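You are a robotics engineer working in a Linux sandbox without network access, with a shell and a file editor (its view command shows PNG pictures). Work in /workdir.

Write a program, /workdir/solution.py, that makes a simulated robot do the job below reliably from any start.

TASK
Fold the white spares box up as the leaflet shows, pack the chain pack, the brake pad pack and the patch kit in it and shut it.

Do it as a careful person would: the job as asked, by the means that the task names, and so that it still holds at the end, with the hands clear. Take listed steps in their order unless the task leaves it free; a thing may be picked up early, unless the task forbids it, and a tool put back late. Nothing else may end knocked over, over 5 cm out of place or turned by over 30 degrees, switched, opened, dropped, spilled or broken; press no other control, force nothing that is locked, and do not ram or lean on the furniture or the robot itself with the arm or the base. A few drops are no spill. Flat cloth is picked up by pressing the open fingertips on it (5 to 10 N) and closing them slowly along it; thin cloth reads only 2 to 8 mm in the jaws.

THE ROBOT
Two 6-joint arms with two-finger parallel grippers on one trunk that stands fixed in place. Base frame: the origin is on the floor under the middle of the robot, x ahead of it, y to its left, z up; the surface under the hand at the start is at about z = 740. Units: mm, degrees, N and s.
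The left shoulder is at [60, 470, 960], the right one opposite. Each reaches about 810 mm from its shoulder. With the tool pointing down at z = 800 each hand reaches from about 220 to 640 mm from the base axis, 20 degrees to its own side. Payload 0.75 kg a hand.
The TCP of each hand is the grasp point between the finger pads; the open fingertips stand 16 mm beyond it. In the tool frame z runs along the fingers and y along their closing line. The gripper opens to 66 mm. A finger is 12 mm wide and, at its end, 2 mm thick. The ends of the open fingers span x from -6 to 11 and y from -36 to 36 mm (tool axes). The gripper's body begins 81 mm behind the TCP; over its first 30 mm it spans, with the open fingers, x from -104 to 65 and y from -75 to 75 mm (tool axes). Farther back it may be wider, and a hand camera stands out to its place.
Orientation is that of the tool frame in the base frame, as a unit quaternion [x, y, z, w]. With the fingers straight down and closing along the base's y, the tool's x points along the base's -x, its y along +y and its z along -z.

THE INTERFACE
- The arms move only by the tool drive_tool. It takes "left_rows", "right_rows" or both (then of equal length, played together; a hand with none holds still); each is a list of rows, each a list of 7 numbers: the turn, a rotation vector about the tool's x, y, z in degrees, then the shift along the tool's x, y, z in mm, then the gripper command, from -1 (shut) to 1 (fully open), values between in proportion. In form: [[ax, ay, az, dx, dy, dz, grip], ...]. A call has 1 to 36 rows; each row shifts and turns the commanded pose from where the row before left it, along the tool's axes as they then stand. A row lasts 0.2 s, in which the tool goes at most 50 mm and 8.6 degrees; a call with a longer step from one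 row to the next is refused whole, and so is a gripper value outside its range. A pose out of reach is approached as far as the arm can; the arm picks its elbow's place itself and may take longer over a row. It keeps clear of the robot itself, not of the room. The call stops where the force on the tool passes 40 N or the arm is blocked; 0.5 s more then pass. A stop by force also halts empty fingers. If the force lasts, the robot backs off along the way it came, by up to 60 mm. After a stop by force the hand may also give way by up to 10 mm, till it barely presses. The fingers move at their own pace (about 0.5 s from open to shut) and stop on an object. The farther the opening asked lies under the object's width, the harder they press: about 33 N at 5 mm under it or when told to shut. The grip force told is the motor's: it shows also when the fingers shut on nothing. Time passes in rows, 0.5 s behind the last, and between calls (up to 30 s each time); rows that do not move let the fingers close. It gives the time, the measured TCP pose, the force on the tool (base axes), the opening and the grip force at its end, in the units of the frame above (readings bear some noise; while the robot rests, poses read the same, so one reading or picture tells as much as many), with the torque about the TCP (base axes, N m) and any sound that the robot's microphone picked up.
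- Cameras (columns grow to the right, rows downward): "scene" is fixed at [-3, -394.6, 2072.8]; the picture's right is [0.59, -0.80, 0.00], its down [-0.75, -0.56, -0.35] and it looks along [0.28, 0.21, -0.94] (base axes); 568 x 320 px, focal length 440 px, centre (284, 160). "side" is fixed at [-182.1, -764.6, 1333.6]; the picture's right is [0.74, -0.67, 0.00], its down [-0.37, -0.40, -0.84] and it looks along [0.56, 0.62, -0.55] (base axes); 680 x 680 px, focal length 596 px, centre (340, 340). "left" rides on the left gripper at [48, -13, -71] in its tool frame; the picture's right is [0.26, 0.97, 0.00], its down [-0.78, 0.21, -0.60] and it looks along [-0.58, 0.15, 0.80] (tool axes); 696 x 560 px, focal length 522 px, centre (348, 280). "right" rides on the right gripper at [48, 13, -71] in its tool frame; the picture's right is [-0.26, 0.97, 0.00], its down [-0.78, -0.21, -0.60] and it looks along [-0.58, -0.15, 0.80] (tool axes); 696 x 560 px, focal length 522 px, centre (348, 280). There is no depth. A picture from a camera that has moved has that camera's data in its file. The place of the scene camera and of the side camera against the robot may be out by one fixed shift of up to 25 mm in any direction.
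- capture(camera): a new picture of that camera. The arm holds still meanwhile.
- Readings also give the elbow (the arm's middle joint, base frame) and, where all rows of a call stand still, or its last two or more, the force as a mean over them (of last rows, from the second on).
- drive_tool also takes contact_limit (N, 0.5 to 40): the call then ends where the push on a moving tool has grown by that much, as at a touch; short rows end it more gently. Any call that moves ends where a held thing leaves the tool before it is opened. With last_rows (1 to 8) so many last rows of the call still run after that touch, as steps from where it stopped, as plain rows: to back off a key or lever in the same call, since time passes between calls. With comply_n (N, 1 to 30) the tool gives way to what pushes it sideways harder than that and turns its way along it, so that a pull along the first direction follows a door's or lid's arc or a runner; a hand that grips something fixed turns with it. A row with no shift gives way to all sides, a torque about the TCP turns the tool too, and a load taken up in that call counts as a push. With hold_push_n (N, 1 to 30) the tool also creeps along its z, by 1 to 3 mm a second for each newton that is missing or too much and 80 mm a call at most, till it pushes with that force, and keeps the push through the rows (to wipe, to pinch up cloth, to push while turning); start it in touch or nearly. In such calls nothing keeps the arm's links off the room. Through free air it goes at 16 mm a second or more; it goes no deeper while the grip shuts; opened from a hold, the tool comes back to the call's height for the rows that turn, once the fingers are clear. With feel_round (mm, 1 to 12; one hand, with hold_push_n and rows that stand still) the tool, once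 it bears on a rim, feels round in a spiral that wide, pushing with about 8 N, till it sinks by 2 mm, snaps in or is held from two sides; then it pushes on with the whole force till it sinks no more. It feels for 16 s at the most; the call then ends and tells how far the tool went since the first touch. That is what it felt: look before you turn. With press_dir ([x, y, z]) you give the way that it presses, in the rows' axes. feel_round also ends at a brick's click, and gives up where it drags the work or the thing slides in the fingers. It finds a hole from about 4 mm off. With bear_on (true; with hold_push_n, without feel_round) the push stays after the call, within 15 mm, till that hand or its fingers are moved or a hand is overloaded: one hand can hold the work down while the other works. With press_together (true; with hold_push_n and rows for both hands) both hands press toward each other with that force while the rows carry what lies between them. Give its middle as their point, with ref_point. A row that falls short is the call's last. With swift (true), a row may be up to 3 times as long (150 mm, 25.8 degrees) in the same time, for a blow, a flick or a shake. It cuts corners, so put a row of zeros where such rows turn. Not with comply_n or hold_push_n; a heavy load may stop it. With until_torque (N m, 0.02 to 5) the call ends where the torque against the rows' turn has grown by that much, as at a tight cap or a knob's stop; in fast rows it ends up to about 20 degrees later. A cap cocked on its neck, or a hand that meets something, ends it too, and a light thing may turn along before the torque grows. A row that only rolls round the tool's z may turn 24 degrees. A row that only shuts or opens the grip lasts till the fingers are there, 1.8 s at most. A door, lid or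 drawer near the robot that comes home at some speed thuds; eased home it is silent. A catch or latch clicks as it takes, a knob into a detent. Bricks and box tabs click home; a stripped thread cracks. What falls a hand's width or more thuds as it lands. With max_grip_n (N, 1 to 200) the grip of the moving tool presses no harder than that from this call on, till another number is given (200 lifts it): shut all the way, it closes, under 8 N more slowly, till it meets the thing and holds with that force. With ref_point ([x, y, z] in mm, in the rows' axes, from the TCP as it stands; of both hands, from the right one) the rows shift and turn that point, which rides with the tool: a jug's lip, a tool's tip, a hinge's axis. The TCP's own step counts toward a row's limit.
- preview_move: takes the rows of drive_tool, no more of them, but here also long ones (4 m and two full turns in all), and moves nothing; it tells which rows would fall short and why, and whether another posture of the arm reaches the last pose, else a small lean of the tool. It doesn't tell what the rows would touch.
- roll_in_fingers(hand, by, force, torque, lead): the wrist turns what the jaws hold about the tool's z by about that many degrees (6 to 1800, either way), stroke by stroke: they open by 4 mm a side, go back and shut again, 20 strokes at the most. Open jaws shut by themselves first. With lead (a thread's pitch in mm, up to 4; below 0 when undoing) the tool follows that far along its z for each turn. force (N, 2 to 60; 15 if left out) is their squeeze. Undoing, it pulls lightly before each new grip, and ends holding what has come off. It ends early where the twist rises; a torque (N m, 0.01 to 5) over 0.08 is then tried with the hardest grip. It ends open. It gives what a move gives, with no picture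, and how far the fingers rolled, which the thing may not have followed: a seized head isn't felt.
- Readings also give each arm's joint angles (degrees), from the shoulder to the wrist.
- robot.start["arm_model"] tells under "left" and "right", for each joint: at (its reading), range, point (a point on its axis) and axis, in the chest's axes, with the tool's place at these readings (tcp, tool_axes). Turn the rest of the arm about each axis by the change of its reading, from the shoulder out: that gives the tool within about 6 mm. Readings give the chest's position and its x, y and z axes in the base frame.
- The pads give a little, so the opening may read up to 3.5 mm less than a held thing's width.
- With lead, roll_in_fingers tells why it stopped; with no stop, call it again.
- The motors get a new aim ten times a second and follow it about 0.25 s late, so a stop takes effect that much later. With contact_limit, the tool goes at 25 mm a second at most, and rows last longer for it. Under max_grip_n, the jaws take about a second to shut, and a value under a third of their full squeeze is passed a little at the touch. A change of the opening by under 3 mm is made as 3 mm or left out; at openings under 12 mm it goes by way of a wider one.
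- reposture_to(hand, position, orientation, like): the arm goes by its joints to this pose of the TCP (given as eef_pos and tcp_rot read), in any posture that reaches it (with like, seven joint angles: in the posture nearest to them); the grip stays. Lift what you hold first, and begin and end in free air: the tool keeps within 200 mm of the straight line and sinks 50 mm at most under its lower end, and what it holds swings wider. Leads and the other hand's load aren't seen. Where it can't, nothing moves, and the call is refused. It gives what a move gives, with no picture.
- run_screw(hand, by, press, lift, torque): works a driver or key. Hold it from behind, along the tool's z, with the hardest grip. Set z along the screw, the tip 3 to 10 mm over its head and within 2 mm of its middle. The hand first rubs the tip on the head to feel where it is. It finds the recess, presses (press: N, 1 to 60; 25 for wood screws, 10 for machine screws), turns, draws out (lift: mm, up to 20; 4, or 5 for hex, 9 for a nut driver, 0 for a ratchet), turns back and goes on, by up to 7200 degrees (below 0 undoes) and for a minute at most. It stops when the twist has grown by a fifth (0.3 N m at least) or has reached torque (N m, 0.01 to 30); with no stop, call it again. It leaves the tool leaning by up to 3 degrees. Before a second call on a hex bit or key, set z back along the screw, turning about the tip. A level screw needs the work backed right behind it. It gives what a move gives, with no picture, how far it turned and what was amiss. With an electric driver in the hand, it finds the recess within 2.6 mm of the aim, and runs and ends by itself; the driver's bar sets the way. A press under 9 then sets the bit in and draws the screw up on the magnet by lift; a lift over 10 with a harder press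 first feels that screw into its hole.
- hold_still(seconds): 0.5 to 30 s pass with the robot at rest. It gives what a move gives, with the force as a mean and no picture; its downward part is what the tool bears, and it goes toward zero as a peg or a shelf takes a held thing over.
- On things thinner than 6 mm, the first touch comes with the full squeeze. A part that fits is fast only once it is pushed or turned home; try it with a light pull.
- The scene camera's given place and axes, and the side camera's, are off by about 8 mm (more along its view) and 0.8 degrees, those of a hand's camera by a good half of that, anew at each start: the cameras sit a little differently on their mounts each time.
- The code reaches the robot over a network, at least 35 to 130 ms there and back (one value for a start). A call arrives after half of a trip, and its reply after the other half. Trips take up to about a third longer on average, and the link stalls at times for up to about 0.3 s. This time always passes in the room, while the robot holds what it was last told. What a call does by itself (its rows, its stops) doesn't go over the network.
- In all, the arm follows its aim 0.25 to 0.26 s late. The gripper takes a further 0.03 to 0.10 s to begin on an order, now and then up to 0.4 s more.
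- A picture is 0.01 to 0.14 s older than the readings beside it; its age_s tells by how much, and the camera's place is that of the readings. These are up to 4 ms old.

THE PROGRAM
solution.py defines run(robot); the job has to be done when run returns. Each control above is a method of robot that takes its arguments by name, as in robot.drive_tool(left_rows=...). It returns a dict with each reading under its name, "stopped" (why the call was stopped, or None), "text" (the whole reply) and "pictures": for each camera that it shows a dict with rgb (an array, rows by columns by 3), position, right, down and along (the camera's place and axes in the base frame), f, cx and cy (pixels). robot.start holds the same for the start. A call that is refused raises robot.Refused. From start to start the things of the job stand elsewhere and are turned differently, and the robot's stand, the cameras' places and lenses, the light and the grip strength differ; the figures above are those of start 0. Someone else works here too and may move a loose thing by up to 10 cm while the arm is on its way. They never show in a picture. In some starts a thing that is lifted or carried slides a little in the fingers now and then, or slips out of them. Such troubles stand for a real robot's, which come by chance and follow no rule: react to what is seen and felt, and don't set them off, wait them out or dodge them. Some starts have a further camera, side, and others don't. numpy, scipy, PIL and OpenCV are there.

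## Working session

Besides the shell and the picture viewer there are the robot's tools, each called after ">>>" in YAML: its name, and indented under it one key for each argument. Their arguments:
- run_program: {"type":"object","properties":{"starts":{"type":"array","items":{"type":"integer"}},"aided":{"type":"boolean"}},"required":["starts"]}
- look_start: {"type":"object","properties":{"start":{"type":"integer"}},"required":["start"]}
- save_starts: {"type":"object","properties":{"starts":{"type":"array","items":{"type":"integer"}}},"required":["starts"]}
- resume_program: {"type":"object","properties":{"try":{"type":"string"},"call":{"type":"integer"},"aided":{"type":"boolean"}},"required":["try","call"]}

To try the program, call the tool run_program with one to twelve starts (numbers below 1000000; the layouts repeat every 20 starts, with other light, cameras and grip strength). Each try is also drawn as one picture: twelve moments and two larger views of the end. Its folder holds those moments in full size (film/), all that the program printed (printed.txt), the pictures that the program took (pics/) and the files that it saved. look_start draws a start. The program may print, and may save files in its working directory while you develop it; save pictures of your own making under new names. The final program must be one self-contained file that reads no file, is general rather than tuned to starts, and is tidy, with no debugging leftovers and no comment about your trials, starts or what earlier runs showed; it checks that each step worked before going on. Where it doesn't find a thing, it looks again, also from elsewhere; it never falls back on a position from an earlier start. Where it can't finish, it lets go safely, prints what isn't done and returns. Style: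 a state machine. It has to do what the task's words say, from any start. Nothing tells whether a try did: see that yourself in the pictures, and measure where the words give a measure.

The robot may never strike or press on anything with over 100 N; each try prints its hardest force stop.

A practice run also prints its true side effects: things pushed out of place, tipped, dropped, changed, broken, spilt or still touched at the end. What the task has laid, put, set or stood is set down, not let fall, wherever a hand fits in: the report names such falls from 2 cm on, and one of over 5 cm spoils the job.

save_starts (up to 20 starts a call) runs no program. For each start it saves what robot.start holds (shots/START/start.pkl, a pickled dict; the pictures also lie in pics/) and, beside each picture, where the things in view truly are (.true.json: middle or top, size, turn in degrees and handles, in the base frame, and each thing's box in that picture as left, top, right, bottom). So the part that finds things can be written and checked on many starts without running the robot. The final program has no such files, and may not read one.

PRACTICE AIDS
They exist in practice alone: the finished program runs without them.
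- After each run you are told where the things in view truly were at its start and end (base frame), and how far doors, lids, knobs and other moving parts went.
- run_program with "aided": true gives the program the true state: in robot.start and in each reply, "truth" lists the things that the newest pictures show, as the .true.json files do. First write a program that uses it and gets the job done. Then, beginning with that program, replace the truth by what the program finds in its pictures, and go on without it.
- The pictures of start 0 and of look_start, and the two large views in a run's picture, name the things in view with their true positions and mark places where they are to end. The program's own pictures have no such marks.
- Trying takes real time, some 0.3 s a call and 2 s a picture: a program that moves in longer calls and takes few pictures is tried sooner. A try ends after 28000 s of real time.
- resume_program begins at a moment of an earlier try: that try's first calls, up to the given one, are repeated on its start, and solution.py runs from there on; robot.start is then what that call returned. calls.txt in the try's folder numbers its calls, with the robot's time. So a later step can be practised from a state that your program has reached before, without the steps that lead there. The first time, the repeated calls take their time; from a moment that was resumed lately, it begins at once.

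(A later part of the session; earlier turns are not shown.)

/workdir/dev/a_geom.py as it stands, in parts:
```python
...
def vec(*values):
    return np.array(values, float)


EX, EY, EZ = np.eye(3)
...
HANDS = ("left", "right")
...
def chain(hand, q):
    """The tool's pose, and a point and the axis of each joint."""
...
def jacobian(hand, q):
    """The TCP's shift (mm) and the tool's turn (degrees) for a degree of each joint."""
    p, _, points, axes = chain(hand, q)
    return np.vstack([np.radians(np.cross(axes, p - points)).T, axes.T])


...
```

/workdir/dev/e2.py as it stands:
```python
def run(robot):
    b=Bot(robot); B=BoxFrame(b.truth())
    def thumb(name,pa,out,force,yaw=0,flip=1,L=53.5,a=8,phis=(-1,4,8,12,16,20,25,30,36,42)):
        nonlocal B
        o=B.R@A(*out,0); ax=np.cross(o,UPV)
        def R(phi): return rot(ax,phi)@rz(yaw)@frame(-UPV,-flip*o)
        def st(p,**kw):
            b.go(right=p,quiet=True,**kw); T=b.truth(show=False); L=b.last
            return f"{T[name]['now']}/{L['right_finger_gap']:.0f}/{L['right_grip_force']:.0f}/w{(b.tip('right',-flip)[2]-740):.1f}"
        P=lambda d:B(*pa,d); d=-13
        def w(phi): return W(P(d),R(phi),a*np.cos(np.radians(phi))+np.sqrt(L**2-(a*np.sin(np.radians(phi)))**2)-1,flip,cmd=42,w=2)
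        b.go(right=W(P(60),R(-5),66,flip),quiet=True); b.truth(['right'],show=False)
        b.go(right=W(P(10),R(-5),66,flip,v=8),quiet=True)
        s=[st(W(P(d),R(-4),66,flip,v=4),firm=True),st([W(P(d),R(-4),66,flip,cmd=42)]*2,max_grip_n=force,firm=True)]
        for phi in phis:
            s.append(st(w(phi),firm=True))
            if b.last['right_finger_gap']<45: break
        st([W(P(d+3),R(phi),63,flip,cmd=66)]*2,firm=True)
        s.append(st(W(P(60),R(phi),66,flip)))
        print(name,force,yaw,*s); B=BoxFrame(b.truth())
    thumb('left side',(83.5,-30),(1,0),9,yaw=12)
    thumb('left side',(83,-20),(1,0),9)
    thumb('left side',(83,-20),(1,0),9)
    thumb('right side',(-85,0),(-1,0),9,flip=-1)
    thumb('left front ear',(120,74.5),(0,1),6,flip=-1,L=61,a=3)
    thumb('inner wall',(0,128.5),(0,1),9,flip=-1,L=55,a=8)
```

```bash
cd /workdir/dev; cat > t_err3.py <<'E'
exec(open('/workdir/dev/a_geom.py').read()); import pickle
np.set_printoptions(suppress=True,precision=2,linewidth=200)
D=pickle.load(open('/workdir/tmp/err.pkl','rb'))
Wt=np.r_[1,1,1,3,3,3.]
for run,rows in D.items():
  for h in HANDS:
    r=[x for x in rows if x['h']==h and x['share']>.85 and x['count']>40]
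    for mode in ('off','off+mount','off+mount+tau'):
        A=[];y=[]
        for x in r:
            J=jacobian(h,x['q']); R=chain(h,x['q'])[1]; M=np.zeros((6,6)); M[:3,:3]=R; M[3:,3:]=R
            cols=[J]+([M] if 'mount' in mode else [])+([J*np.tanh(x['tau']/vec(.3,.5,.5,.1,.3,.05))] if 'tau' in mode else [])
            A.append(np.hstack(cols)*Wt[:,None]); y.append(x['err']*Wt)
        A=np.vstack(A);y=np.concatenate(y); pr=np.r_[[2]*6,[1.5]*3,[.5]*3,[.5]*6][:A.shape[1]]
        c=np.linalg.solve(A.T@A+np.diag(pr**-2.),A.T@y); res=(y-A@c).reshape(-1,6)/Wt
        print(run[4:],h[0],len(r),mode,'res',res.std(0),'c',c[:6],c[6:12] if len(c)>6 else '',c[12:] if len(c)>12 else '')
# stiffness
R=[x for rows in D.values() for x in rows if x['tag']!='start']
for i in range(6):
    X=np.array([(x['qc']-x['q'])[i] for x in R]); Y=np.array([x['tau'][i] for x in R])
    G=np.array([[np.cross(c-pts[i],EZ)@ax[i]/1000 for c in (pts[2],pts[3],tcp)] for x in R for tcp,_,pts,ax in [chain(x['h'],x['q'])]])
    Am=np.column_stack([X,np.ones(len(X))]+([G[:,k] for k in range(3) if k>=(0,0,1,2,2,9)[i]] if i else []))
    c=np.linalg.lstsq(Am,Y,rcond=None)[0]; print(i,c,'rms',np.std(Y-Am@c).round(3),'tau',np.percentile(Y,[10,25,75,90]),'lag',np.percentile(X,[10,25,75,90]))
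E
python3 t_err3.py
```

```text
start40 l 10 off res [0.84 0.37 0.49 0.06 0.13 0.16] c [ 0.1   0.42 -0.5  -0.76  1.07 -0.28]  
start40 l 10 off+mount res [0.55 0.35 0.44 0.07 0.08 0.11] c [ 0.09  0.5  -0.68 -0.53  0.97 -0.45] [ 1.21  0.14 -0.18 -0.19  0.22  0.03] 
start40 l 10 off+mount+tau res [0.56 0.36 0.43 0.06 0.08 0.11] c [ 0.09  0.49 -0.66 -0.54  0.95 -0.45] [ 1.15  0.13 -0.17 -0.19  0.22  0.03] [ 0.   -0.    0.02  0.02 -0.04 -0.01]
start40 r 19 off res [1.81 1.41 1.13 0.47 0.32 0.45] c [ 0.71 -0.13  0.13 -1.24 -0.07  1.43]  
start40 r 19 off+mount res [1.2  1.31 1.12 0.4  0.4  0.43] c [ 0.75 -0.22  0.03 -1.23 -0.09  1.37] [1.72 0.41 1.18 0.04 0.26 0.09] 
start40 r 19 off+mount+tau res [1.11 1.31 1.16 0.39 0.4  0.38] c [ 0.76 -0.23 -0.   -1.25 -0.06  1.35] [1.77 0.34 1.39 0.03 0.25 0.08] [ 0.03 -0.03  0.06 -0.05 -0.04  0.28]
start20 l 10 off res [1.31 0.71 0.64 0.07 0.11 0.18] c [ 0.08  0.4  -0.55 -0.57  1.12 -0.49]  
start20 l 10 off+mount res [1.22 0.72 0.59 0.09 0.06 0.16] c [ 0.08  0.48 -0.73 -0.42  1.09 -0.57] [ 0.95  0.21 -0.16 -0.13  0.14  0.04] 
start20 l 10 off+mount+tau res [1.17 0.7  0.61 0.08 0.06 0.16] c [ 0.1   0.46 -0.67 -0.37  1.04 -0.57] [ 0.8   0.44 -0.17 -0.16  0.14  0.04] [ 0.02  0.    0.02  0.07 -0.1   0.04]
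start20 r 19 off res [1.46 1.39 1.18 0.46 0.29 0.4 ] c [ 0.61 -0.12  0.01 -1.13  0.08  1.17]  
start20 r 19 off+mount res [0.88 1.4  1.17 0.35 0.36 0.39] c [ 0.66 -0.13 -0.03 -1.16 -0.07  1.16] [ 1.48  0.29  0.29 -0.07  0.27  0.07] 
start20 r 19 off+mount+tau res [0.94 1.36 1.15 0.35 0.36 0.36] c [ 0.67 -0.13 -0.02 -1.18 -0.08  1.12] [ 1.55  0.36  0.23 -0.08  0.28  0.07] [-0.04  0.   -0.02 -0.03  0.06  0.22]
start60 l 10 off res [0.79 0.65 0.56 0.07 0.16 0.16] c [ 0.11  0.38 -0.48 -0.68  1.08 -0.32]  
start60 l 10 off+mount res [0.61 0.62 0.56 0.11 0.07 0.11] c [ 0.1   0.44 -0.57 -0.46  0.87 -0.48] [ 0.92  0.21 -0.29 -0.19  0.25  0.03] 
start60 l 10 off+mount+tau res [0.62 0.61 0.51 0.11 0.08 0.11] c [ 0.09  0.39 -0.49 -0.47  0.84 -0.49] [ 0.89  0.06 -0.09 -0.18  0.26  0.03] [-0.    0.02  0.01 -0.02  0.02 -0.03]
start60 r 19 off res [1.75 1.09 1.32 0.52 0.33 0.43] c [ 0.66 -0.12  0.06 -1.22  0.03  1.32]  
start60 r 19 off+mount res [1.2  1.11 1.32 0.35 0.42 0.41] c [ 0.71 -0.26  0.05 -1.21 -0.1   1.28] [ 1.58  0.26  1.19 -0.04  0.4   0.08] 
start60 r 19 off+mount+tau res [1.1  1.09 1.3  0.35 0.43 0.39] c [ 0.73 -0.25  0.07 -1.23 -0.13  1.23] [ 1.6   0.19  1.1  -0.05  0.42  0.08] [ 0.06  0.05 -0.   -0.    0.07  0.25]
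0 [ 0.5  -0.07] rms 0.279 tau [-0.46 -0.23  0.2   0.32] lag [-0.3  -0.08  0.29  0.32]
1 [  2.43   4.93 -20.76  38.61 -18.32] rms 1.723 tau [-0.79 -0.39  0.7   7.29] lag [-1.13 -0.45  0.69  1.61]
2 [ 1.71  1.89 13.73 -4.33] rms 1.097 tau [-2.01 -1.52  1.32  1.7 ] lag [-0.74 -0.21  0.64  0.84]
3 [ 0.04 -0.03 -1.63] rms 0.116 tau [-0.17 -0.09  0.07  0.13] lag [-0.43  0.07  0.6   0.73]
4 [ 0.65 -0.45 -6.8 ] rms 1.023 tau [-1.8  -1.15  0.67  0.95] lag [-1.04 -0.64  0.16  0.41]
5 [0.07 0.01] rms 0.067 tau [-0.08 -0.05  0.05  0.09] lag [-0.67 -0.35  0.31  0.69]
```

```bash
cd /workdir/dev; python3 - <<'E'
exec(open('/workdir/dev/a_geom.py').read()); import pickle
np.set_printoptions(suppress=True,precision=2,linewidth=200)
D=pickle.load(open('/workdir/tmp/err.pkl','rb'))
for x in D['017_start40']:
    l=x['qc']-x['q']; print(x['h'][0],x['tag'][:8].ljust(8),' | '.join(f"{x['q'][i]:4.0f} {l[i]:5.1f} {x['tau'][i]:5.1f}" for i in (0,1,2,4)))
L=pickle.load(open('/workdir/runs/017_start40/log.pkl','rb'))
for e in L[14:19]: print(e['state']['right_wrist_force'],e['state']['right_wrist_torque'])
E
```

```text
l start      54  -0.0  -0.2 |   26   0.0   0.1 |   64   0.0  -0.1 |   91  -0.1  -0.1
r start      24   0.0  -0.0 |   15   0.1   0.1 |   83  -0.1   0.1 |   83   0.1  -0.0
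r            34   0.2  -0.2 |    6  -0.5  -0.3 |  103   0.2   1.4 |   71  -0.1   1.1
r            44  -0.0   0.0 |   14   0.4   0.7 |  108   0.6   1.0 |   57  -0.2   0.3
r            34  -0.2  -0.2 |   36   0.3  -0.8 |   84  -0.1  -1.9 |   60  -0.2  -1.1
r            42   0.4   0.2 |   29  -1.1  -0.3 |  105   0.9   1.4 |   31  -0.6   0.7
r            29  -0.3  -0.5 |   55   0.1  -1.2 |   54   0.5  -2.3 |   93  -0.3  -1.6
r            40   0.2   0.2 |   49   0.4  -0.6 |   63  -0.4  -1.9 |   91   0.2  -1.3
r            31  -0.4  -0.4 |   23  -1.0  -0.7 |  114   0.6   1.2 |   24  -0.0   0.5
r            48   0.5   0.1 |   19   0.2  -0.3 |  115  -0.5  -1.5 |   46   0.5  -0.8
r            22  -0.3  -0.2 |    5  -0.4  -0.2 |  137   0.4   1.1 |   37   0.4   0.7
r             2  -0.6   0.1 |    5   0.3  -0.1 |  122  -0.5  -1.3 |   53   0.4  -0.7
r            13   0.1  -0.1 |   24   0.7  -0.2 |  104  -0.4  -1.8 |   52  -0.1  -1.1
r            10  -0.1  -0.1 |   -3  -0.3  -0.2 |  114  -0.1   0.8 |   69   0.3   0.7
r            35  -0.3   0.4 |   36   0.4  -0.6 |   85  -0.9  -2.0 |   59   0.7  -1.2
r press20    36   0.1   0.6 |   36   0.2   1.5 |   92   0.8   1.2 |   44  -0.4   0.3
r press0     36   0.1   0.2 |   38   0.7   3.2 |   92   0.5   0.7 |   42  -0.6  -0.7
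r press-6    36   0.1   0.1 |   38   1.3   6.6 |   92   0.5   0.5 |   42  -1.2  -2.0
r press-12   36   0.1  -0.1 |   38   2.1   9.1 |   92   0.5   0.5 |   42  -1.8  -2.8
r press20    36   0.1  -0.1 |   38  -1.2  -0.6 |   92   0.6   1.1 |   44  -0.2   0.9
l w150       61   0.0   0.3 |   52   0.8  -1.3 |   38  -1.4  -2.6 |   81   0.5  -2.3
l w80        62   0.1   0.2 |   48  -0.0   0.6 |   65   0.5   1.2 |   38  -1.0   0.7
l w60        59  -0.4  -0.3 |   53   0.4  -0.2 |   59  -0.6  -2.0 |   32  -0.4  -1.4
l w60        67   0.4  -0.2 |   47  -1.6  -0.2 |   70   1.2   1.7 |   33  -0.8   1.2
l w60        63  -0.2  -0.5 |   53   0.4  -0.0 |   60  -0.2  -1.8 |   32  -0.7  -1.3
l w30        64   0.3   0.7 |   57   0.1  -0.8 |   60   0.3  -2.1 |   25  -0.6  -1.2
l w0         64   0.0   0.1 |   59   0.8   3.0 |   59   0.5  -0.0 |   23  -0.9  -0.7
l w-15       64   0.0   0.4 |   60   1.7   8.2 |   58   0.9   2.7 |   21  -0.4   0.2
l w-30       64   0.0  -0.5 |   61   2.7  11.1 |   57   1.2   4.2 |   20  -0.1   0.7
l w30        64   0.0  -0.5 |   57  -1.5  -0.4 |   61   0.3   1.7 |   25   0.2   1.2
[-4.5, -4.2, 0.7] [-0.02, -0.02, 0.03]
[2.1, -0.1, 2.5] [-0.02, 0.05, 0.02]
[-2.0, -2.0, 8.4] [-0.05, 0.35, 0.07]
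[-7.1, -5.5, 18.8] [-0.18, 0.76, 0.11]
[-10.5, -7.4, 25.9] [-0.19, 1.08, 0.17]
```

```bash
cd /workdir/dev; python3 - <<'E'
s=open('e2.py').read()
i=s.index("    thumb('left side',(83.5")
s=s[:i]+"""    thumb('left side',(82,-20),(1,0),14)
    thumb('left side',(82,-20),(1,0),14)
"""
s=s.replace("phis=(-1,4,8,12,16,20,25,30,36,42)","phis=(-1,4,6,8,10,12,14,16,20,25,30,36,42)").replace("d=-13","d=-15").replace("R(-4)","R(-4.2)")
open('e2.py','w').write(s)
E
cat kin.py lib1.py e2.py > ../solution.py
```

```text
(no output)
```

>>> run_program:
  starts: [20,60]
  aided: true

```text
start 20: the program ran to its end; ended at 23 s after 16 calls; force stops 0; side effects: none; picture: runs/018_start20/film.png
truly, at the start (base frame, mm): white spares box middle [374.0, -262.0, 741.0], turned -176.0 degrees; chain pack middle [496.0, 101.0, 759.0], turned -104.0 degrees; white spares box inside top [374.0, -264.0, 743.0], turned -176.0 degrees; brake pad pack middle [411.0, 125.0, 758.0], turned -108.0 degrees; patch kit middle [329.0, 148.0, 758.0], turned -111.0 degrees; white spares box left back ear middle [504.0, -361.0, 741.0], turned to 0.0 degrees (shut 90.0, open 0.0); white spares box back wall middle [381.0, -370.0, 741.0], turned to -0.0 degrees (shut 90.0, open 0.0); white spares box left side middle [497.0, -254.0, 741.0], turned to 0.0 degrees (shut 90.0, open 0.0); white spares box left lid wing middle [501.0, -469.0, 741.0], turned to 0.0 degrees (shut 90.0, open 0.0); white spares box lid middle [389.0, -473.0, 741.0], turned to 0.0 degrees (shut 90.0, open 0.0); box leaflet middle [695.0, -226.0, 873.0], turned -89.0 degrees; white spares box right back ear middle [259.0, -378.0, 741.0], turned to 0.0 degrees (shut 90.0, open 0.0); white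 spares box left front ear middle [489.0, -146.0, 741.0], turned to -0.0 degrees (shut 90.0, open 0.0); white spares box front wall middle [367.0, -154.0, 741.0], turned to -0.0 degrees (shut 90.0, open 0.0); white spares box right side middle [251.0, -271.0, 741.0], turned to 0.0 degrees (shut 90.0, open 0.0); white spares box right lid wing middle [277.0, -484.0, 741.0], turned to 0.0 degrees (shut 90.0, open 0.0)
truly, at the end (base frame, mm): white spares box middle [354.0, -259.0, 741.0], turned -178.0 degrees; chain pack middle [496.0, 101.0, 759.0], turned -104.0 degrees; white spares box inside top [354.0, -261.0, 743.0], turned -178.0 degrees; brake pad pack middle [411.0, 125.0, 758.0], turned -108.0 degrees; patch kit middle [329.0, 148.0, 758.0], turned -111.0 degrees; white spares box left side middle [477.0, -255.0, 741.0], turned to 0.0 degrees (shut 90.0, open 0.0); white spares box left back ear middle [481.0, -362.0, 742.0], turned to 0.8 degrees (shut 90.0, open 0.0); white spares box left front ear middle [473.0, -147.0, 742.0], turned to 0.0 degrees (shut 90.0, open 0.0); white spares box back wall middle [358.0, -367.0, 741.0], turned to -0.0 degrees (shut 90.0, open 0.0); white spares box front wall middle [350.0, -151.0, 742.0], turned to 0.0 degrees (shut 90.0, open 0.0); white spares box left lid wing middle [474.0, -469.0, 742.0], turned to 0.0 degrees (shut 90.0, open 0.0); box leaflet middle [695.0, -226.0, 873.0], turned -89.0 degrees; white spares box wall top middle [349.0, -121.0, 742.0], turned to -0.0 degrees (shut 90.0, open 0.0); white spares box lid middle [361.0, -470.0, 741.0], turned to 0.0 degrees (shut 90.0, open 0.0); white spares box inner wall middle [348.0, -92.0, 742.0], turned to 0.0 degrees (shut 90.0, open 0.0); white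 spares box right side middle [231.0, -264.0, 742.0], turned to 0.0 degrees (shut 90.0, open 0.0)
truly, parts that move: white spares box left back ear turns from 90 (shut) to 0 (open) degrees: 0 at the start, 0 to 0.8 on the way, 0.8 at the end; white spares box back wall turns from 90 (shut) to 0 (open) degrees: -0 at the start, -0 to -0 on the way, -0 at the end; white spares box left side turns from 90 (shut) to 0 (open) degrees: 0 at the start, -0.1 to 0 on the way, 0 at the end; white spares box left lid wing turns from 90 (shut) to 0 (open) degrees: 0 at the start, 0 to 0 on the way, 0 at the end; white spares box lid turns from 90 (shut) to 0 (open) degrees: 0 at the start, 0 to 0 on the way, 0 at the end; white spares box right back ear turns from 90 (shut) to 0 (open) degrees: 0 at the start, 0 to 0 on the way, 0 at the end; white spares box left front ear turns from 90 (shut) to 0 (open) degrees: -0 at the start, -0 to -0 on the way, 0 at the end; white spares box front wall turns from 90 (shut) to 0 (open) degrees: -0 at the start, -0 to -0 on the way, 0 at the end
   BOX [374.0, -262.0, 741.0] -176.0 0 {}
left side 14 0 -0.1/64/0/w2.7 -0.1/43/0/w3.0 -0.0/42/0/w4.8 0.0/66/0/w56.2
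   BOX [365.0, -261.0, 742.0] -177.0 0 {'left back ear': 0.6}
left side 14 0 -0.1/64/0/w2.4 -0.1/42/0/w2.8 -0.0/41/0/w4.6 0.0/66/0/w55.7
   BOX [354.0, -259.0, 741.0] -178.0 0 {'left back ear': 0.8}

start 60: the program ran to its end; ended at 23 s after 16 calls; force stops 0; side effects: none; picture: runs/018_start60/film.png
truly, at the start (base frame, mm): white spares box middle [374.0, -262.0, 741.0], turned -176.0 degrees; chain pack middle [496.0, 101.0, 759.0], turned -104.0 degrees; white spares box inside top [374.0, -264.0, 743.0], turned -176.0 degrees; brake pad pack middle [411.0, 125.0, 758.0], turned -108.0 degrees; patch kit middle [329.0, 148.0, 758.0], turned -111.0 degrees; white spares box left side middle [497.0, -254.0, 741.0], turned to 0.0 degrees (shut 90.0, open 0.0); white spares box left back ear middle [504.0, -361.0, 741.0], turned to 0.0 degrees (shut 90.0, open 0.0); spares board middle [411.0, 125.0, 744.0], turned -106.0 degrees; white spares box back wall middle [381.0, -370.0, 741.0], turned to -0.0 degrees (shut 90.0, open 0.0); box leaflet middle [695.0, -226.0, 873.0], turned -89.0 degrees; white spares box left front ear middle [489.0, -146.0, 741.0], turned to -0.0 degrees (shut 90.0, open 0.0); white spares box inner wall middle [363.0, -95.0, 741.0], turned to -0.0 degrees (shut 90.0, open 0.0); white spares box front wall middle [367.0, -154.0, 741.0], turned to -0.0 degrees (shut 90.0, open 0.0); white spares box left lid wing middle [501.0, -469.0, 741.0], turned to 0.0 degrees (shut 90.0, open 0.0); white spares box wall top middle [365.0, -124.0, 741.0], turned to -0.0 degrees (shut 90.0, open 0.0); white spares box lid middle [389.0, -473.0, 741.0], turned to 0.0 degrees (shut 90.0, open 0.0)
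truly, at the end (base frame, mm): white spares box middle [353.0, -260.0, 741.0], turned -178.0 degrees; chain pack middle [496.0, 101.0, 759.0], turned -104.0 degrees; white spares box inside top [353.0, -262.0, 743.0], turned -178.0 degrees; brake pad pack middle [411.0, 125.0, 758.0], turned -108.0 degrees; patch kit middle [329.0, 148.0, 758.0], turned -111.0 degrees; white spares box left side middle [476.0, -255.0, 742.0], turned to 0.0 degrees (shut 90.0, open 0.0); white spares box left back ear middle [480.0, -363.0, 742.0], turned to 0.6 degrees (shut 90.0, open 0.0); white spares box left front ear middle [472.0, -148.0, 742.0], turned to 0.0 degrees (shut 90.0, open 0.0); white spares box back wall middle [358.0, -368.0, 742.0], turned to 0.0 degrees (shut 90.0, open 0.0); white spares box front wall middle [349.0, -152.0, 742.0], turned to 0.1 degrees (shut 90.0, open 0.0); white spares box left lid wing middle [474.0, -470.0, 742.0], turned to 0.0 degrees (shut 90.0, open 0.0); box leaflet middle [695.0, -226.0, 873.0], turned -89.0 degrees; white spares box wall top middle [348.0, -122.0, 742.0], turned to -0.0 degrees (shut 90.0, open 0.0); white spares box lid middle [362.0, -471.0, 742.0], turned to -0.0 degrees (shut 90.0, open 0.0); white spares box inner wall middle [347.0, -93.0, 742.0], turned to -0.0 degrees (shut 90.0, open 0.0); spares board middle [411.0, 125.0, 744.0], turned -106.0 degrees
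truly, parts that move: white spares box left side turns from 90 (shut) to 0 (open) degrees: 0 at the start, -0.1 to 0 on the way, 0 at the end; white spares box left back ear turns from 90 (shut) to 0 (open) degrees: 0 at the start, 0 to 0.6 on the way, 0.6 at the end; white spares box back wall turns from 90 (shut) to 0 (open) degrees: -0 at the start, -0 to -0 on the way, 0 at the end; white spares box left front ear turns from 90 (shut) to 0 (open) degrees: -0 at the start, -0 to -0 on the way, 0 at the end; white spares box inner wall turns from 90 (shut) to 0 (open) degrees: -0 at the start, -0 to -0 on the way, -0 at the end; white spares box front wall turns from 90 (shut) to 0 (open) degrees: -0 at the start, -0 to 0.1 on the way, 0.1 at the end; white spares box left lid wing turns from 90 (shut) to 0 (open) degrees: 0 at the start, 0 to 0 on the way, 0 at the end; white spares box wall top turns from 90 (shut) to 0 (open) degrees: -0 at the start, -0 to -0 on the way, -0 at the end
   BOX [374.0, -262.0, 741.0] -176.0 0 {}
left side 14 0 -0.1/65/0/w2.5 -0.0/42/1/w2.9 -0.0/41/0/w4.7 0.0/66/0/w56.0
   BOX [362.0, -262.0, 741.0] -177.0 0 {'left back ear': 0.6}
left side 14 0 -0.1/64/0/w2.6 -0.0/43/1/w3.0 -0.0/43/0/w4.6 0.0/66/0/w54.6
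   BOX [353.0, -260.0, 741.0] -178.0 0 {'left back ear': 0.6}
```

```bash
cd /workdir; ls; ls dev; wc -l dev/*.py
```

```text
dev
pics
runs
shots
solution.py
start0
tmp
a_geom.py
b_vision.py
base0.py
dbg.py
e1.py
e2.py
e3.py
e4.py
fitblank.py
fitfinger.py
kin.py
lib1.py
mont.py
p_arm.py
p_look.py
p_look2.py
t_err.py
t_err2.py
t_err3.py
t_kp.py
util.py
  214 dev/a_geom.py
  263 dev/b_vision.py
   36 dev/base0.py
   29 dev/dbg.py
   20 dev/e1.py
   22 dev/e2.py
   23 dev/e3.py
   19 dev/e4.py
   79 dev/fitblank.py
   53 dev/fitfinger.py
   32 dev/kin.py
   79 dev/lib1.py
   13 dev/mont.py
   25 dev/p_arm.py
   21 dev/p_look.py
   29 dev/p_look2.py
   14 dev/t_err.py
   30 dev/t_err2.py
   23 dev/t_err3.py
   17 dev/t_kp.py
   17 dev/util.py
 1058 total
```

```bash
cd /workdir/dev; cat a_geom.py
```

```text
"""Folds a roll-end mailer box from its flat blank, packs three spares in it and shuts it."""
import cv2
import numpy as np
from scipy.ndimage import map_coordinates
from scipy.spatial.transform import Rotation


# ---------------------------------------------------------------- geometry

def vec(*values):
    return np.array(values, float)


EX, EY, EZ = np.eye(3)
BENCH = 740.0


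def unit(v):
    v = np.asarray(v, float)
    return v / np.maximum(np.linalg.norm(v, axis=-1, keepdims=True), 1e-9)


def cos(degrees):
    return np.cos(np.radians(degrees))


def sin(degrees):
    return np.sin(np.radians(degrees))


def wrap(degrees):
    return (degrees + 180) % 360 - 180


def rot(axis, degrees):
    x, y, z = axis
    k = np.array([[0, -z, y], [z, 0, -x], [-y, x, 0]])
    return np.eye(3) + sin(degrees) * k + (1 - cos(degrees)) * k @ k


def from_rotvec(v):
    return rot(unit(v), np.linalg.norm(v))


def to_rotvec(R):
    return Rotation.from_matrix(R).as_rotvec(degrees=True)


def frame(z, y):
    """The tool's axes for fingers that point along z and close along y."""
    z = unit(z)
    y = unit(np.asarray(y, float) - z * np.dot(y, z))
    return np.column_stack([np.cross(y, z), y, z])


DOWN = frame(-EZ, EY)


# ---------------------------------------------------------------- the arms

HANDS = ("left", "right")
MIRROR = {"left": -1, "right": 1}
SHOULDER = {"left": vec(60, 470, 960), "right": vec(60, -470, 960)}
UPPER_ARM, FOREARM, HAND = vec(59.55, 0, 300), 300.0, 199.75
FLANGE_TO_TOOL = np.array([[0, 0, 1], [0, 1, 0], [-1, 0, 0]], float)
JOINT_MIN, JOINT_MAX = vec(-175, -104, 2, -175, -105, -175), vec(175, 70, 178, 175, 126, 175)
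TIP = vec(2.5, 0, 16.6)
FULL_GAP = 66.0


def chain(hand, q):
    """The tool's pose, and a point and the axis of each joint."""
    s = MIRROR[hand]
    waist = rot(EZ, s * q[0])
    upper = waist @ rot(EY, q[1])
    fore = upper @ rot(EY, q[2] - 90)
    rolled = fore @ rot(EX, s * q[3])
    bent = rolled @ rot(EY, q[4])
    elbow = SHOULDER[hand] + upper @ UPPER_ARM
    wrist = elbow + fore[:, 0] * FOREARM
    points = np.array([SHOULDER[hand], SHOULDER[hand], elbow, wrist, wrist, wrist])
    axes = np.array([s * EZ, waist[:, 1], waist[:, 1], s * fore[:, 0], rolled[:, 1], s * bent[:, 0]])
    return wrist + bent[:, 0] * HAND, bent @ rot(EX, s * q[5]) @ FLANGE_TO_TOOL, points, axes


def joints_for(hand, p, R, near):
    """The joint angles for a tool pose in the posture nearest to `near`, or None out of reach."""
    s = MIRROR[hand]
    flange = R @ FLANGE_TO_TOOL.T
    d = p - flange[:, 0] * HAND - SHOULDER[hand]
    out, reach, upper = np.hypot(d[0], d[1]), np.linalg.norm(d), np.linalg.norm(UPPER_ARM)
    c = (upper ** 2 + reach ** 2 - FOREARM ** 2) / (2 * upper * reach)
    if abs(c) > 1:
        return None
    rise = np.arctan2(d[2], out) + np.arccos(c)
    waist = np.degrees(np.arctan2(d[1], d[0]))
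    shoulder = np.degrees(np.arctan2(UPPER_ARM[2], UPPER_ARM[0]) - rise)
    pitch = -np.degrees(np.arctan2(d[2] - upper * np.sin(rise), out - upper * np.cos(rise)))
    M = (rot(EZ, waist) @ rot(EY, pitch)).T @ flange
    roll, bend, spin = np.degrees([np.arctan2(M[1, 0], -M[2, 0]), np.arccos(np.clip(M[0, 0], -1, 1)),
                                   np.arctan2(M[0, 1], M[0, 2])])
    arm = (s * waist, shoulder, pitch + 90 - shoulder)
    postures = (vec(*arm, s * roll, bend, s * spin), vec(*arm, wrap(s * roll + 180), -bend, wrap(s * spin + 180)))
    q = min(postures, key=lambda c: abs(c[3] - near[3]))
    return q if (q >= JOINT_MIN).all() and (q <= JOINT_MAX).all() else None


def jacobian(hand, q):
    """The TCP's shift (mm) and the tool's turn (degrees) for a degree of each joint."""
    p, _, points, axes = chain(hand, q)
    return np.vstack([np.radians(np.cross(axes, p - points)).T, axes.T])


def cuboid(xs, ys, zs):
    return np.array([(x, y, z) for x in xs for y in ys for z in zs], float)


def gripper_parts(hand, gap):
    """Convex parts of a gripper as corner points in its tool frame."""
    tip = cuboid((-2.3, 7.4), (0, 1.6), (16.6,))
    waist = cuboid((-20, 18), (4.7, 22.5), (-32,))
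    heel = cuboid((-25, 28), (6, 28), (-42, -73))
    parts = [(np.vstack(ends) + (0, gap / 2, 0)) * (1, side, 1)
             for side in (-1, 1) for ends in ((tip, waist), (waist, heel))]
    return parts + [cuboid((-26, 22), (-77, 77), (-73, -101)),
                    cuboid((22, 65), MIRROR[hand] * vec(1, 25), (-66, -92)),
                    cuboid((-105, -30), (-25, 25), (-88, -132)),
                    cuboid((-32, 28), (-28, 28), (-101, -225))]


def arm_parts(hand, q):
    """Convex parts of an arm behind its gripper, in the base frame."""
    _, _, points, _ = chain(hand, q)
    ball = np.vstack([np.eye(3), -np.eye(3), cuboid(*[(-0.6, 0.6)] * 3)])
    foot = SHOULDER[hand] - 120 * EZ
    links = ((foot, points[1], 95), (points[1], points[2], 75), (points[2], points[3], 52))
    return [np.vstack([a + radius * ball, b + radius * ball]) for a, b, radius in links]


# ---------------------------------------------------------------- the box
# Box frame: origin under the middle of the base, u across, v toward the rolled front wall, w up.

CARD = 2.6
HALF_U, HALF_V, WALL = 96.5, 81.5, 53.3
EAR_V, LID_U, LID_LENGTH = 78.2, 92.5, 153.5


def symmetric(half):
    return half + [(-u, v) for u, v in reversed(half)]


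def make_panels():
    """name: (parent, a point on its crease, the crease's axis, outline in the flat blank)."""
    panels = {
        "base": (None, (0, 0), EX, symmetric([(96.5, -81.5), (96.5, 81.5)])),
        "front": ("base", (0, 81.5), EX, symmetric([(97.8, 81.5), (97.8, 134.8)])),
        "rim": ("front", (0, 134.8), EX, symmetric([(94.3, 134.8), (94.3, 141.4)])),
        "inner": ("rim", (0, 141.4), EX, symmetric([(94.2, 141.4), (91.4, 193.5), (71, 193.5), (68, 196.4),
                                                    (38, 196.4), (35, 193.5)])),
        "back": ("base", (0, -81.5), -EX, symmetric([(96.5, -134.5), (96.5, -81.5)])),
        "lid": ("back", (0, -134.5), -EX, symmetric([(92.5, -288), (92.5, -134.5)])),
        "flap": ("lid", (0, -288), -EX, symmetric([(76, -334), (88.2, -288)]))}
    wing = [(92.5, -282.3), (137.7, -264.8), (137.7, -191), (125.5, -168), (114.4, -153), (101.4, -143), (92.5, -140)]
    side = [(96.5, -78.2), (150, -78.2), (150, 78.2), (96.5, 78.2)]
    ear = [(99, 78.2), (148.3, 78.2), (148.3, 118.8), (138.2, 139), (99, 139)]
    for name, s in (("far", 1), ("near", -1)):
        def mirrored(outline, t=1):
            return [(s * u, t * v) for u, v in outline][::s * t]
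        panels[name + " side"] = ("base", (s * 96.5, 0), -s * EY, mirrored(side))
        panels[name + " front ear"] = (name + " side", (s * 124, 78.2), EX, mirrored(ear))
        panels[name + " back ear"] = (name + " side", (s * 124, -78.2), -EX, mirrored(ear, -1))
        panels[name + " wing"] = ("lid", (s * 92.5, -211), -s * EY, mirrored(wing))
    return {name: (parent, vec(*point, CARD / 2), axis, np.array(outline, float))
            for name, (parent, point, axis, outline) in panels.items()}


PANELS = make_panels()
CREASES = [name for name in PANELS if name != "base"]
SLOTS = [np.array([(s * 53.3 + du, v) for du, v in ((-18.2, 73.3), (-18.2, 77.6), (18.2, 77.6), (18.2, 73.3))])
         for s in (-1, 1)]


class Box:
    """The box's pose and the angle of each crease."""
    POSE = ["x", "y", "z", "roll", "pitch", "yaw"]

    def __init__(self, **values):
        self.values = {**dict.fromkeys(self.POSE + CREASES, 0.0), "z": BENCH, **values}
        v = self.values
        self.origin = vec(v["x"], v["y"], v["z"])
        self.R = from_rotvec((v["roll"], v["pitch"], 0)) @ rot(EZ, v["yaw"])
        self.u, self.v = self.R[:, 0], self.R[:, 1]
        self.placed = {"base": (self.R, self.origin)}
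        for name in CREASES:
            parent, point, axis, _ = PANELS[name]
            R, t = self.placed[parent]
            turn = rot(axis, v[name])
            self.placed[name] = (R @ turn, R @ (point - turn @ point) + t)

    def __getitem__(self, name):
        return self.values[name]

    def but(self, changes):
        return Box(**{**self.values, **changes})

    def at(self, u, v, w=0.0, panel="base"):
        """Where a point of the flat blank is now."""
        R, t = self.placed[panel]
        return R @ vec(u, v, w) + t

    def crease(self, name):
        parent, point, axis, _ = PANELS[name]
        R, t = self.placed[parent]
        return R @ point + t, R @ axis
```

```bash
cd /workdir/dev; cat lib1.py; cat e2.py
```

```text
import json, pickle
from PIL import Image
HANDS=('left','right')
def A(*v): return np.array(v, float)
def unit(v):
    v=np.asarray(v,float); return v/np.linalg.norm(v)
def frame(z, y):
    z=unit(z); y=np.asarray(y,float); y=unit(y-z*(y@z)); return np.column_stack([np.cross(y,z),y,z])
def rot(axis,deg): return Rot.from_rotvec(unit(axis)*deg,degrees=True).as_matrix()
def rvec(R): return Rot.from_matrix(R).as_rotvec(degrees=True)
def rmat(v): return Rot.from_rotvec(v,degrees=True).as_matrix()
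UPV=A(0,0,1); DOWN=frame([0,0,-1],[0,1,0]); TIPZ=16.6
LAG_UP=A(.35,.35,1.0,.4,-.1,.5); LAG_DN=A(-.27,-1.0,.05,-.3,-.7,-.1)
np.set_printoptions(suppress=True,precision=1,linewidth=200)
def W(tip,R,gap=0,side=0,v=30,w=7,cmd=None):
    """waypoint: fingertip point (side -1/0/+1: which finger) at tip"""
    return (np.asarray(tip,float)-R@A(0,side*gap/2,TIPZ),R,float(gap if cmd is None else cmd),v,w)
class Bot:
    def __init__(s, robot):
        s.r=robot; s.last=robot.start; s.log=[]
        s.cmd={};s.des={};s.lag={};s.gap={h:s.last[h+'_finger_gap'] for h in HANDS}
        for h in HANDS: s.resync(h)
    def q(s,h): return j6(s.last[h+'_joint angles'])
    def pose(s,h): return np.array(s.last[h+'_eef_pos'],float),Rot.from_quat(s.last[h+'_tcp_rot']).as_matrix()
    def tip(s,h,side=0):
        p,R=s.pose(h); return p+R@A(0,side*s.last[h+'_finger_gap']/2,TIPZ)
    def resync(s,h):
        s.cmd[h]=s.pose(h); s.des[h]=s.pose(h); s.lag[h]=np.zeros(6)
    def go(s,left=None,right=None,tag='',firm=False,quiet=False,**kw):
        paths={h:([p] if isinstance(p,tuple) else p) for h,p in(('left',left),('right',right)) if p is not None}
        n=len(next(iter(paths.values()))); seq={h:[] for h in paths}; at={h:(*s.des[h],s.gap[h]) for h in paths}
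        for k in range(n):
            m=1
            for h in paths:
                p,R,g,v,w=paths[h][k]; m=max(m,np.linalg.norm(p-at[h][0])/v,np.linalg.norm(rvec(at[h][1].T@R))/w)
            m=int(np.ceil(m-1e-6))
            for h in paths:
                p,R,g,v,w=paths[h][k]; p0,R0,g0=at[h]; rv=rvec(R0.T@R)
                seq[h]+=[(p0+(p-p0)*t,R0@rmat(rv*t),g) for t in np.arange(1,m+1)/m]; at[h]=(p,R,g)
        rows={}
        for h in paths:
            q=ik(h,*s.des[h],s.q(h)); lag=s.lag[h]; pc,Rc=s.cmd[h]; rows[h]=[]
            for p,R,g in seq[h]:
                qn=ik(h,p,R,q)
                if qn is None or (qn<LO).any() or (qn>HI).any(): raise RuntimeError(f'unreachable {tag} {h} {p} {qn}')
                lag=(LAG_DN+LAG_UP)/2 if firm else np.clip(lag+4*(qn-q),LAG_DN,LAG_UP); q=qn
                pn,Rn=fk(h,q+lag)
                rows[h].append([float(x) for x in(*rvec(Rc.T@Rn),*(Rc.T@(pn-pc)),np.clip(g/33-1,-1,1))]); pc,Rc=pn,Rn
            s.cmd[h]=(pc,Rc); s.lag[h]=lag; s.des[h]=at[h][:2]; s.gap[h]=at[h][2]
        N=len(next(iter(rows.values())))
        for i in range(0,N,36):
            s.last=s.r.drive_tool(**{h+'_rows':r[i:i+36] for h,r in rows.items()},**kw)
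            if s.last['stopped'] or 'short' in s.last['text']:
                print('STOP',s.last['stopped'],[l for l in s.last['text'].split('\n') if not l.startswith(('left_','right_','chest'))])
                for h in paths: s.resync(h)
                break
        for h in paths:
            if not quiet: print(f"{s.last['time_s']:.0f}s {tag} {h[0]} tip",s.tip(h),'err',s.pose(h)[0]-at[h][0],'F',s.last[h+'_wrist_force'],'gap',s.last[h+'_finger_gap'])
            s.log.append((h,s.cmd[h],s.des[h],s.lag[h],{k:v for k,v in s.last.items() if k not in('pictures','truth','arm_model')}))
        snd=[l for l in s.last['text'].split('\n') if 'sound' in l or 'click' in l]
        if snd: print('   SOUND',snd)
        return s.last
    def truth(s,cams=(),show=True):
        T={}
        for c in cams:
            for t in s.r.capture(camera=c)['truth']: T[t['name'].replace('white spares box','').strip()]=t
        if not cams:
            for t in s.last.get('truth',[]): T[t['name'].replace('white spares box','').strip()]=t
        if show:
            b=T.get('',{}); print('   BOX',b.get('centre'),b.get('yaw'),b.get('tilt'),{k:t['now'] for k,t in T.items() if 'now' in t and abs(t['now'])>.5})
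        return T
class BoxFrame:
    def __init__(s,T):
        b=T['']; ax=T.get('front wall',T.get('back wall'))
        s.R=rz(b['yaw']+180); s.o=A(*b['centre'][:2],740); s.u,s.v=s.R[:,0],s.R[:,1]
    def __call__(s,u,v,w=0): return s.o+s.R@A(u,v,w)
def radial(h,p,tilt,spin=0):
    d=unit(A(*(np.asarray(p)-SH[h])[:2],0)); az=np.degrees(np.arctan2(d[1],d[0]))
    return rz(az)@ry(-tilt)@DOWN@rz(spin)
def run(robot):
    b=Bot(robot); B=BoxFrame(b.truth())
    def thumb(name,pa,out,force,yaw=0,flip=1,L=53.5,a=8,phis=(-1,4,6,8,10,12,14,16,20,25,30,36,42)):
        nonlocal B
        o=B.R@A(*out,0); ax=np.cross(o,UPV)
        def R(phi): return rot(ax,phi)@rz(yaw)@frame(-UPV,-flip*o)
        def st(p,**kw):
            b.go(right=p,quiet=True,**kw); T=b.truth(show=False); L=b.last
            return f"{T[name]['now']}/{L['right_finger_gap']:.0f}/{L['right_grip_force']:.0f}/w{(b.tip('right',-flip)[2]-740):.1f}"
        P=lambda d:B(*pa,d); d=-15
        def w(phi): return W(P(d),R(phi),a*np.cos(np.radians(phi))+np.sqrt(L**2-(a*np.sin(np.radians(phi)))**2)-1,flip,cmd=42,w=2)
        b.go(right=W(P(60),R(-5),66,flip),quiet=True); b.truth(['right'],show=False)
        b.go(right=W(P(10),R(-5),66,flip,v=8),quiet=True)
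        s=[st(W(P(d),R(-4.2),66,flip,v=4),firm=True),st([W(P(d),R(-4.2),66,flip,cmd=42)]*2,max_grip_n=force,firm=True)]
        for phi in phis:
            s.append(st(w(phi),firm=True))
            if b.last['right_finger_gap']<45: break
        st([W(P(d+3),R(phi),63,flip,cmd=66)]*2,firm=True)
        s.append(st(W(P(60),R(phi),66,flip)))
        print(name,force,yaw,*s); B=BoxFrame(b.truth())
    thumb('left side',(82,-20),(1,0),14)
    thumb('left side',(82,-20),(1,0),14)
```

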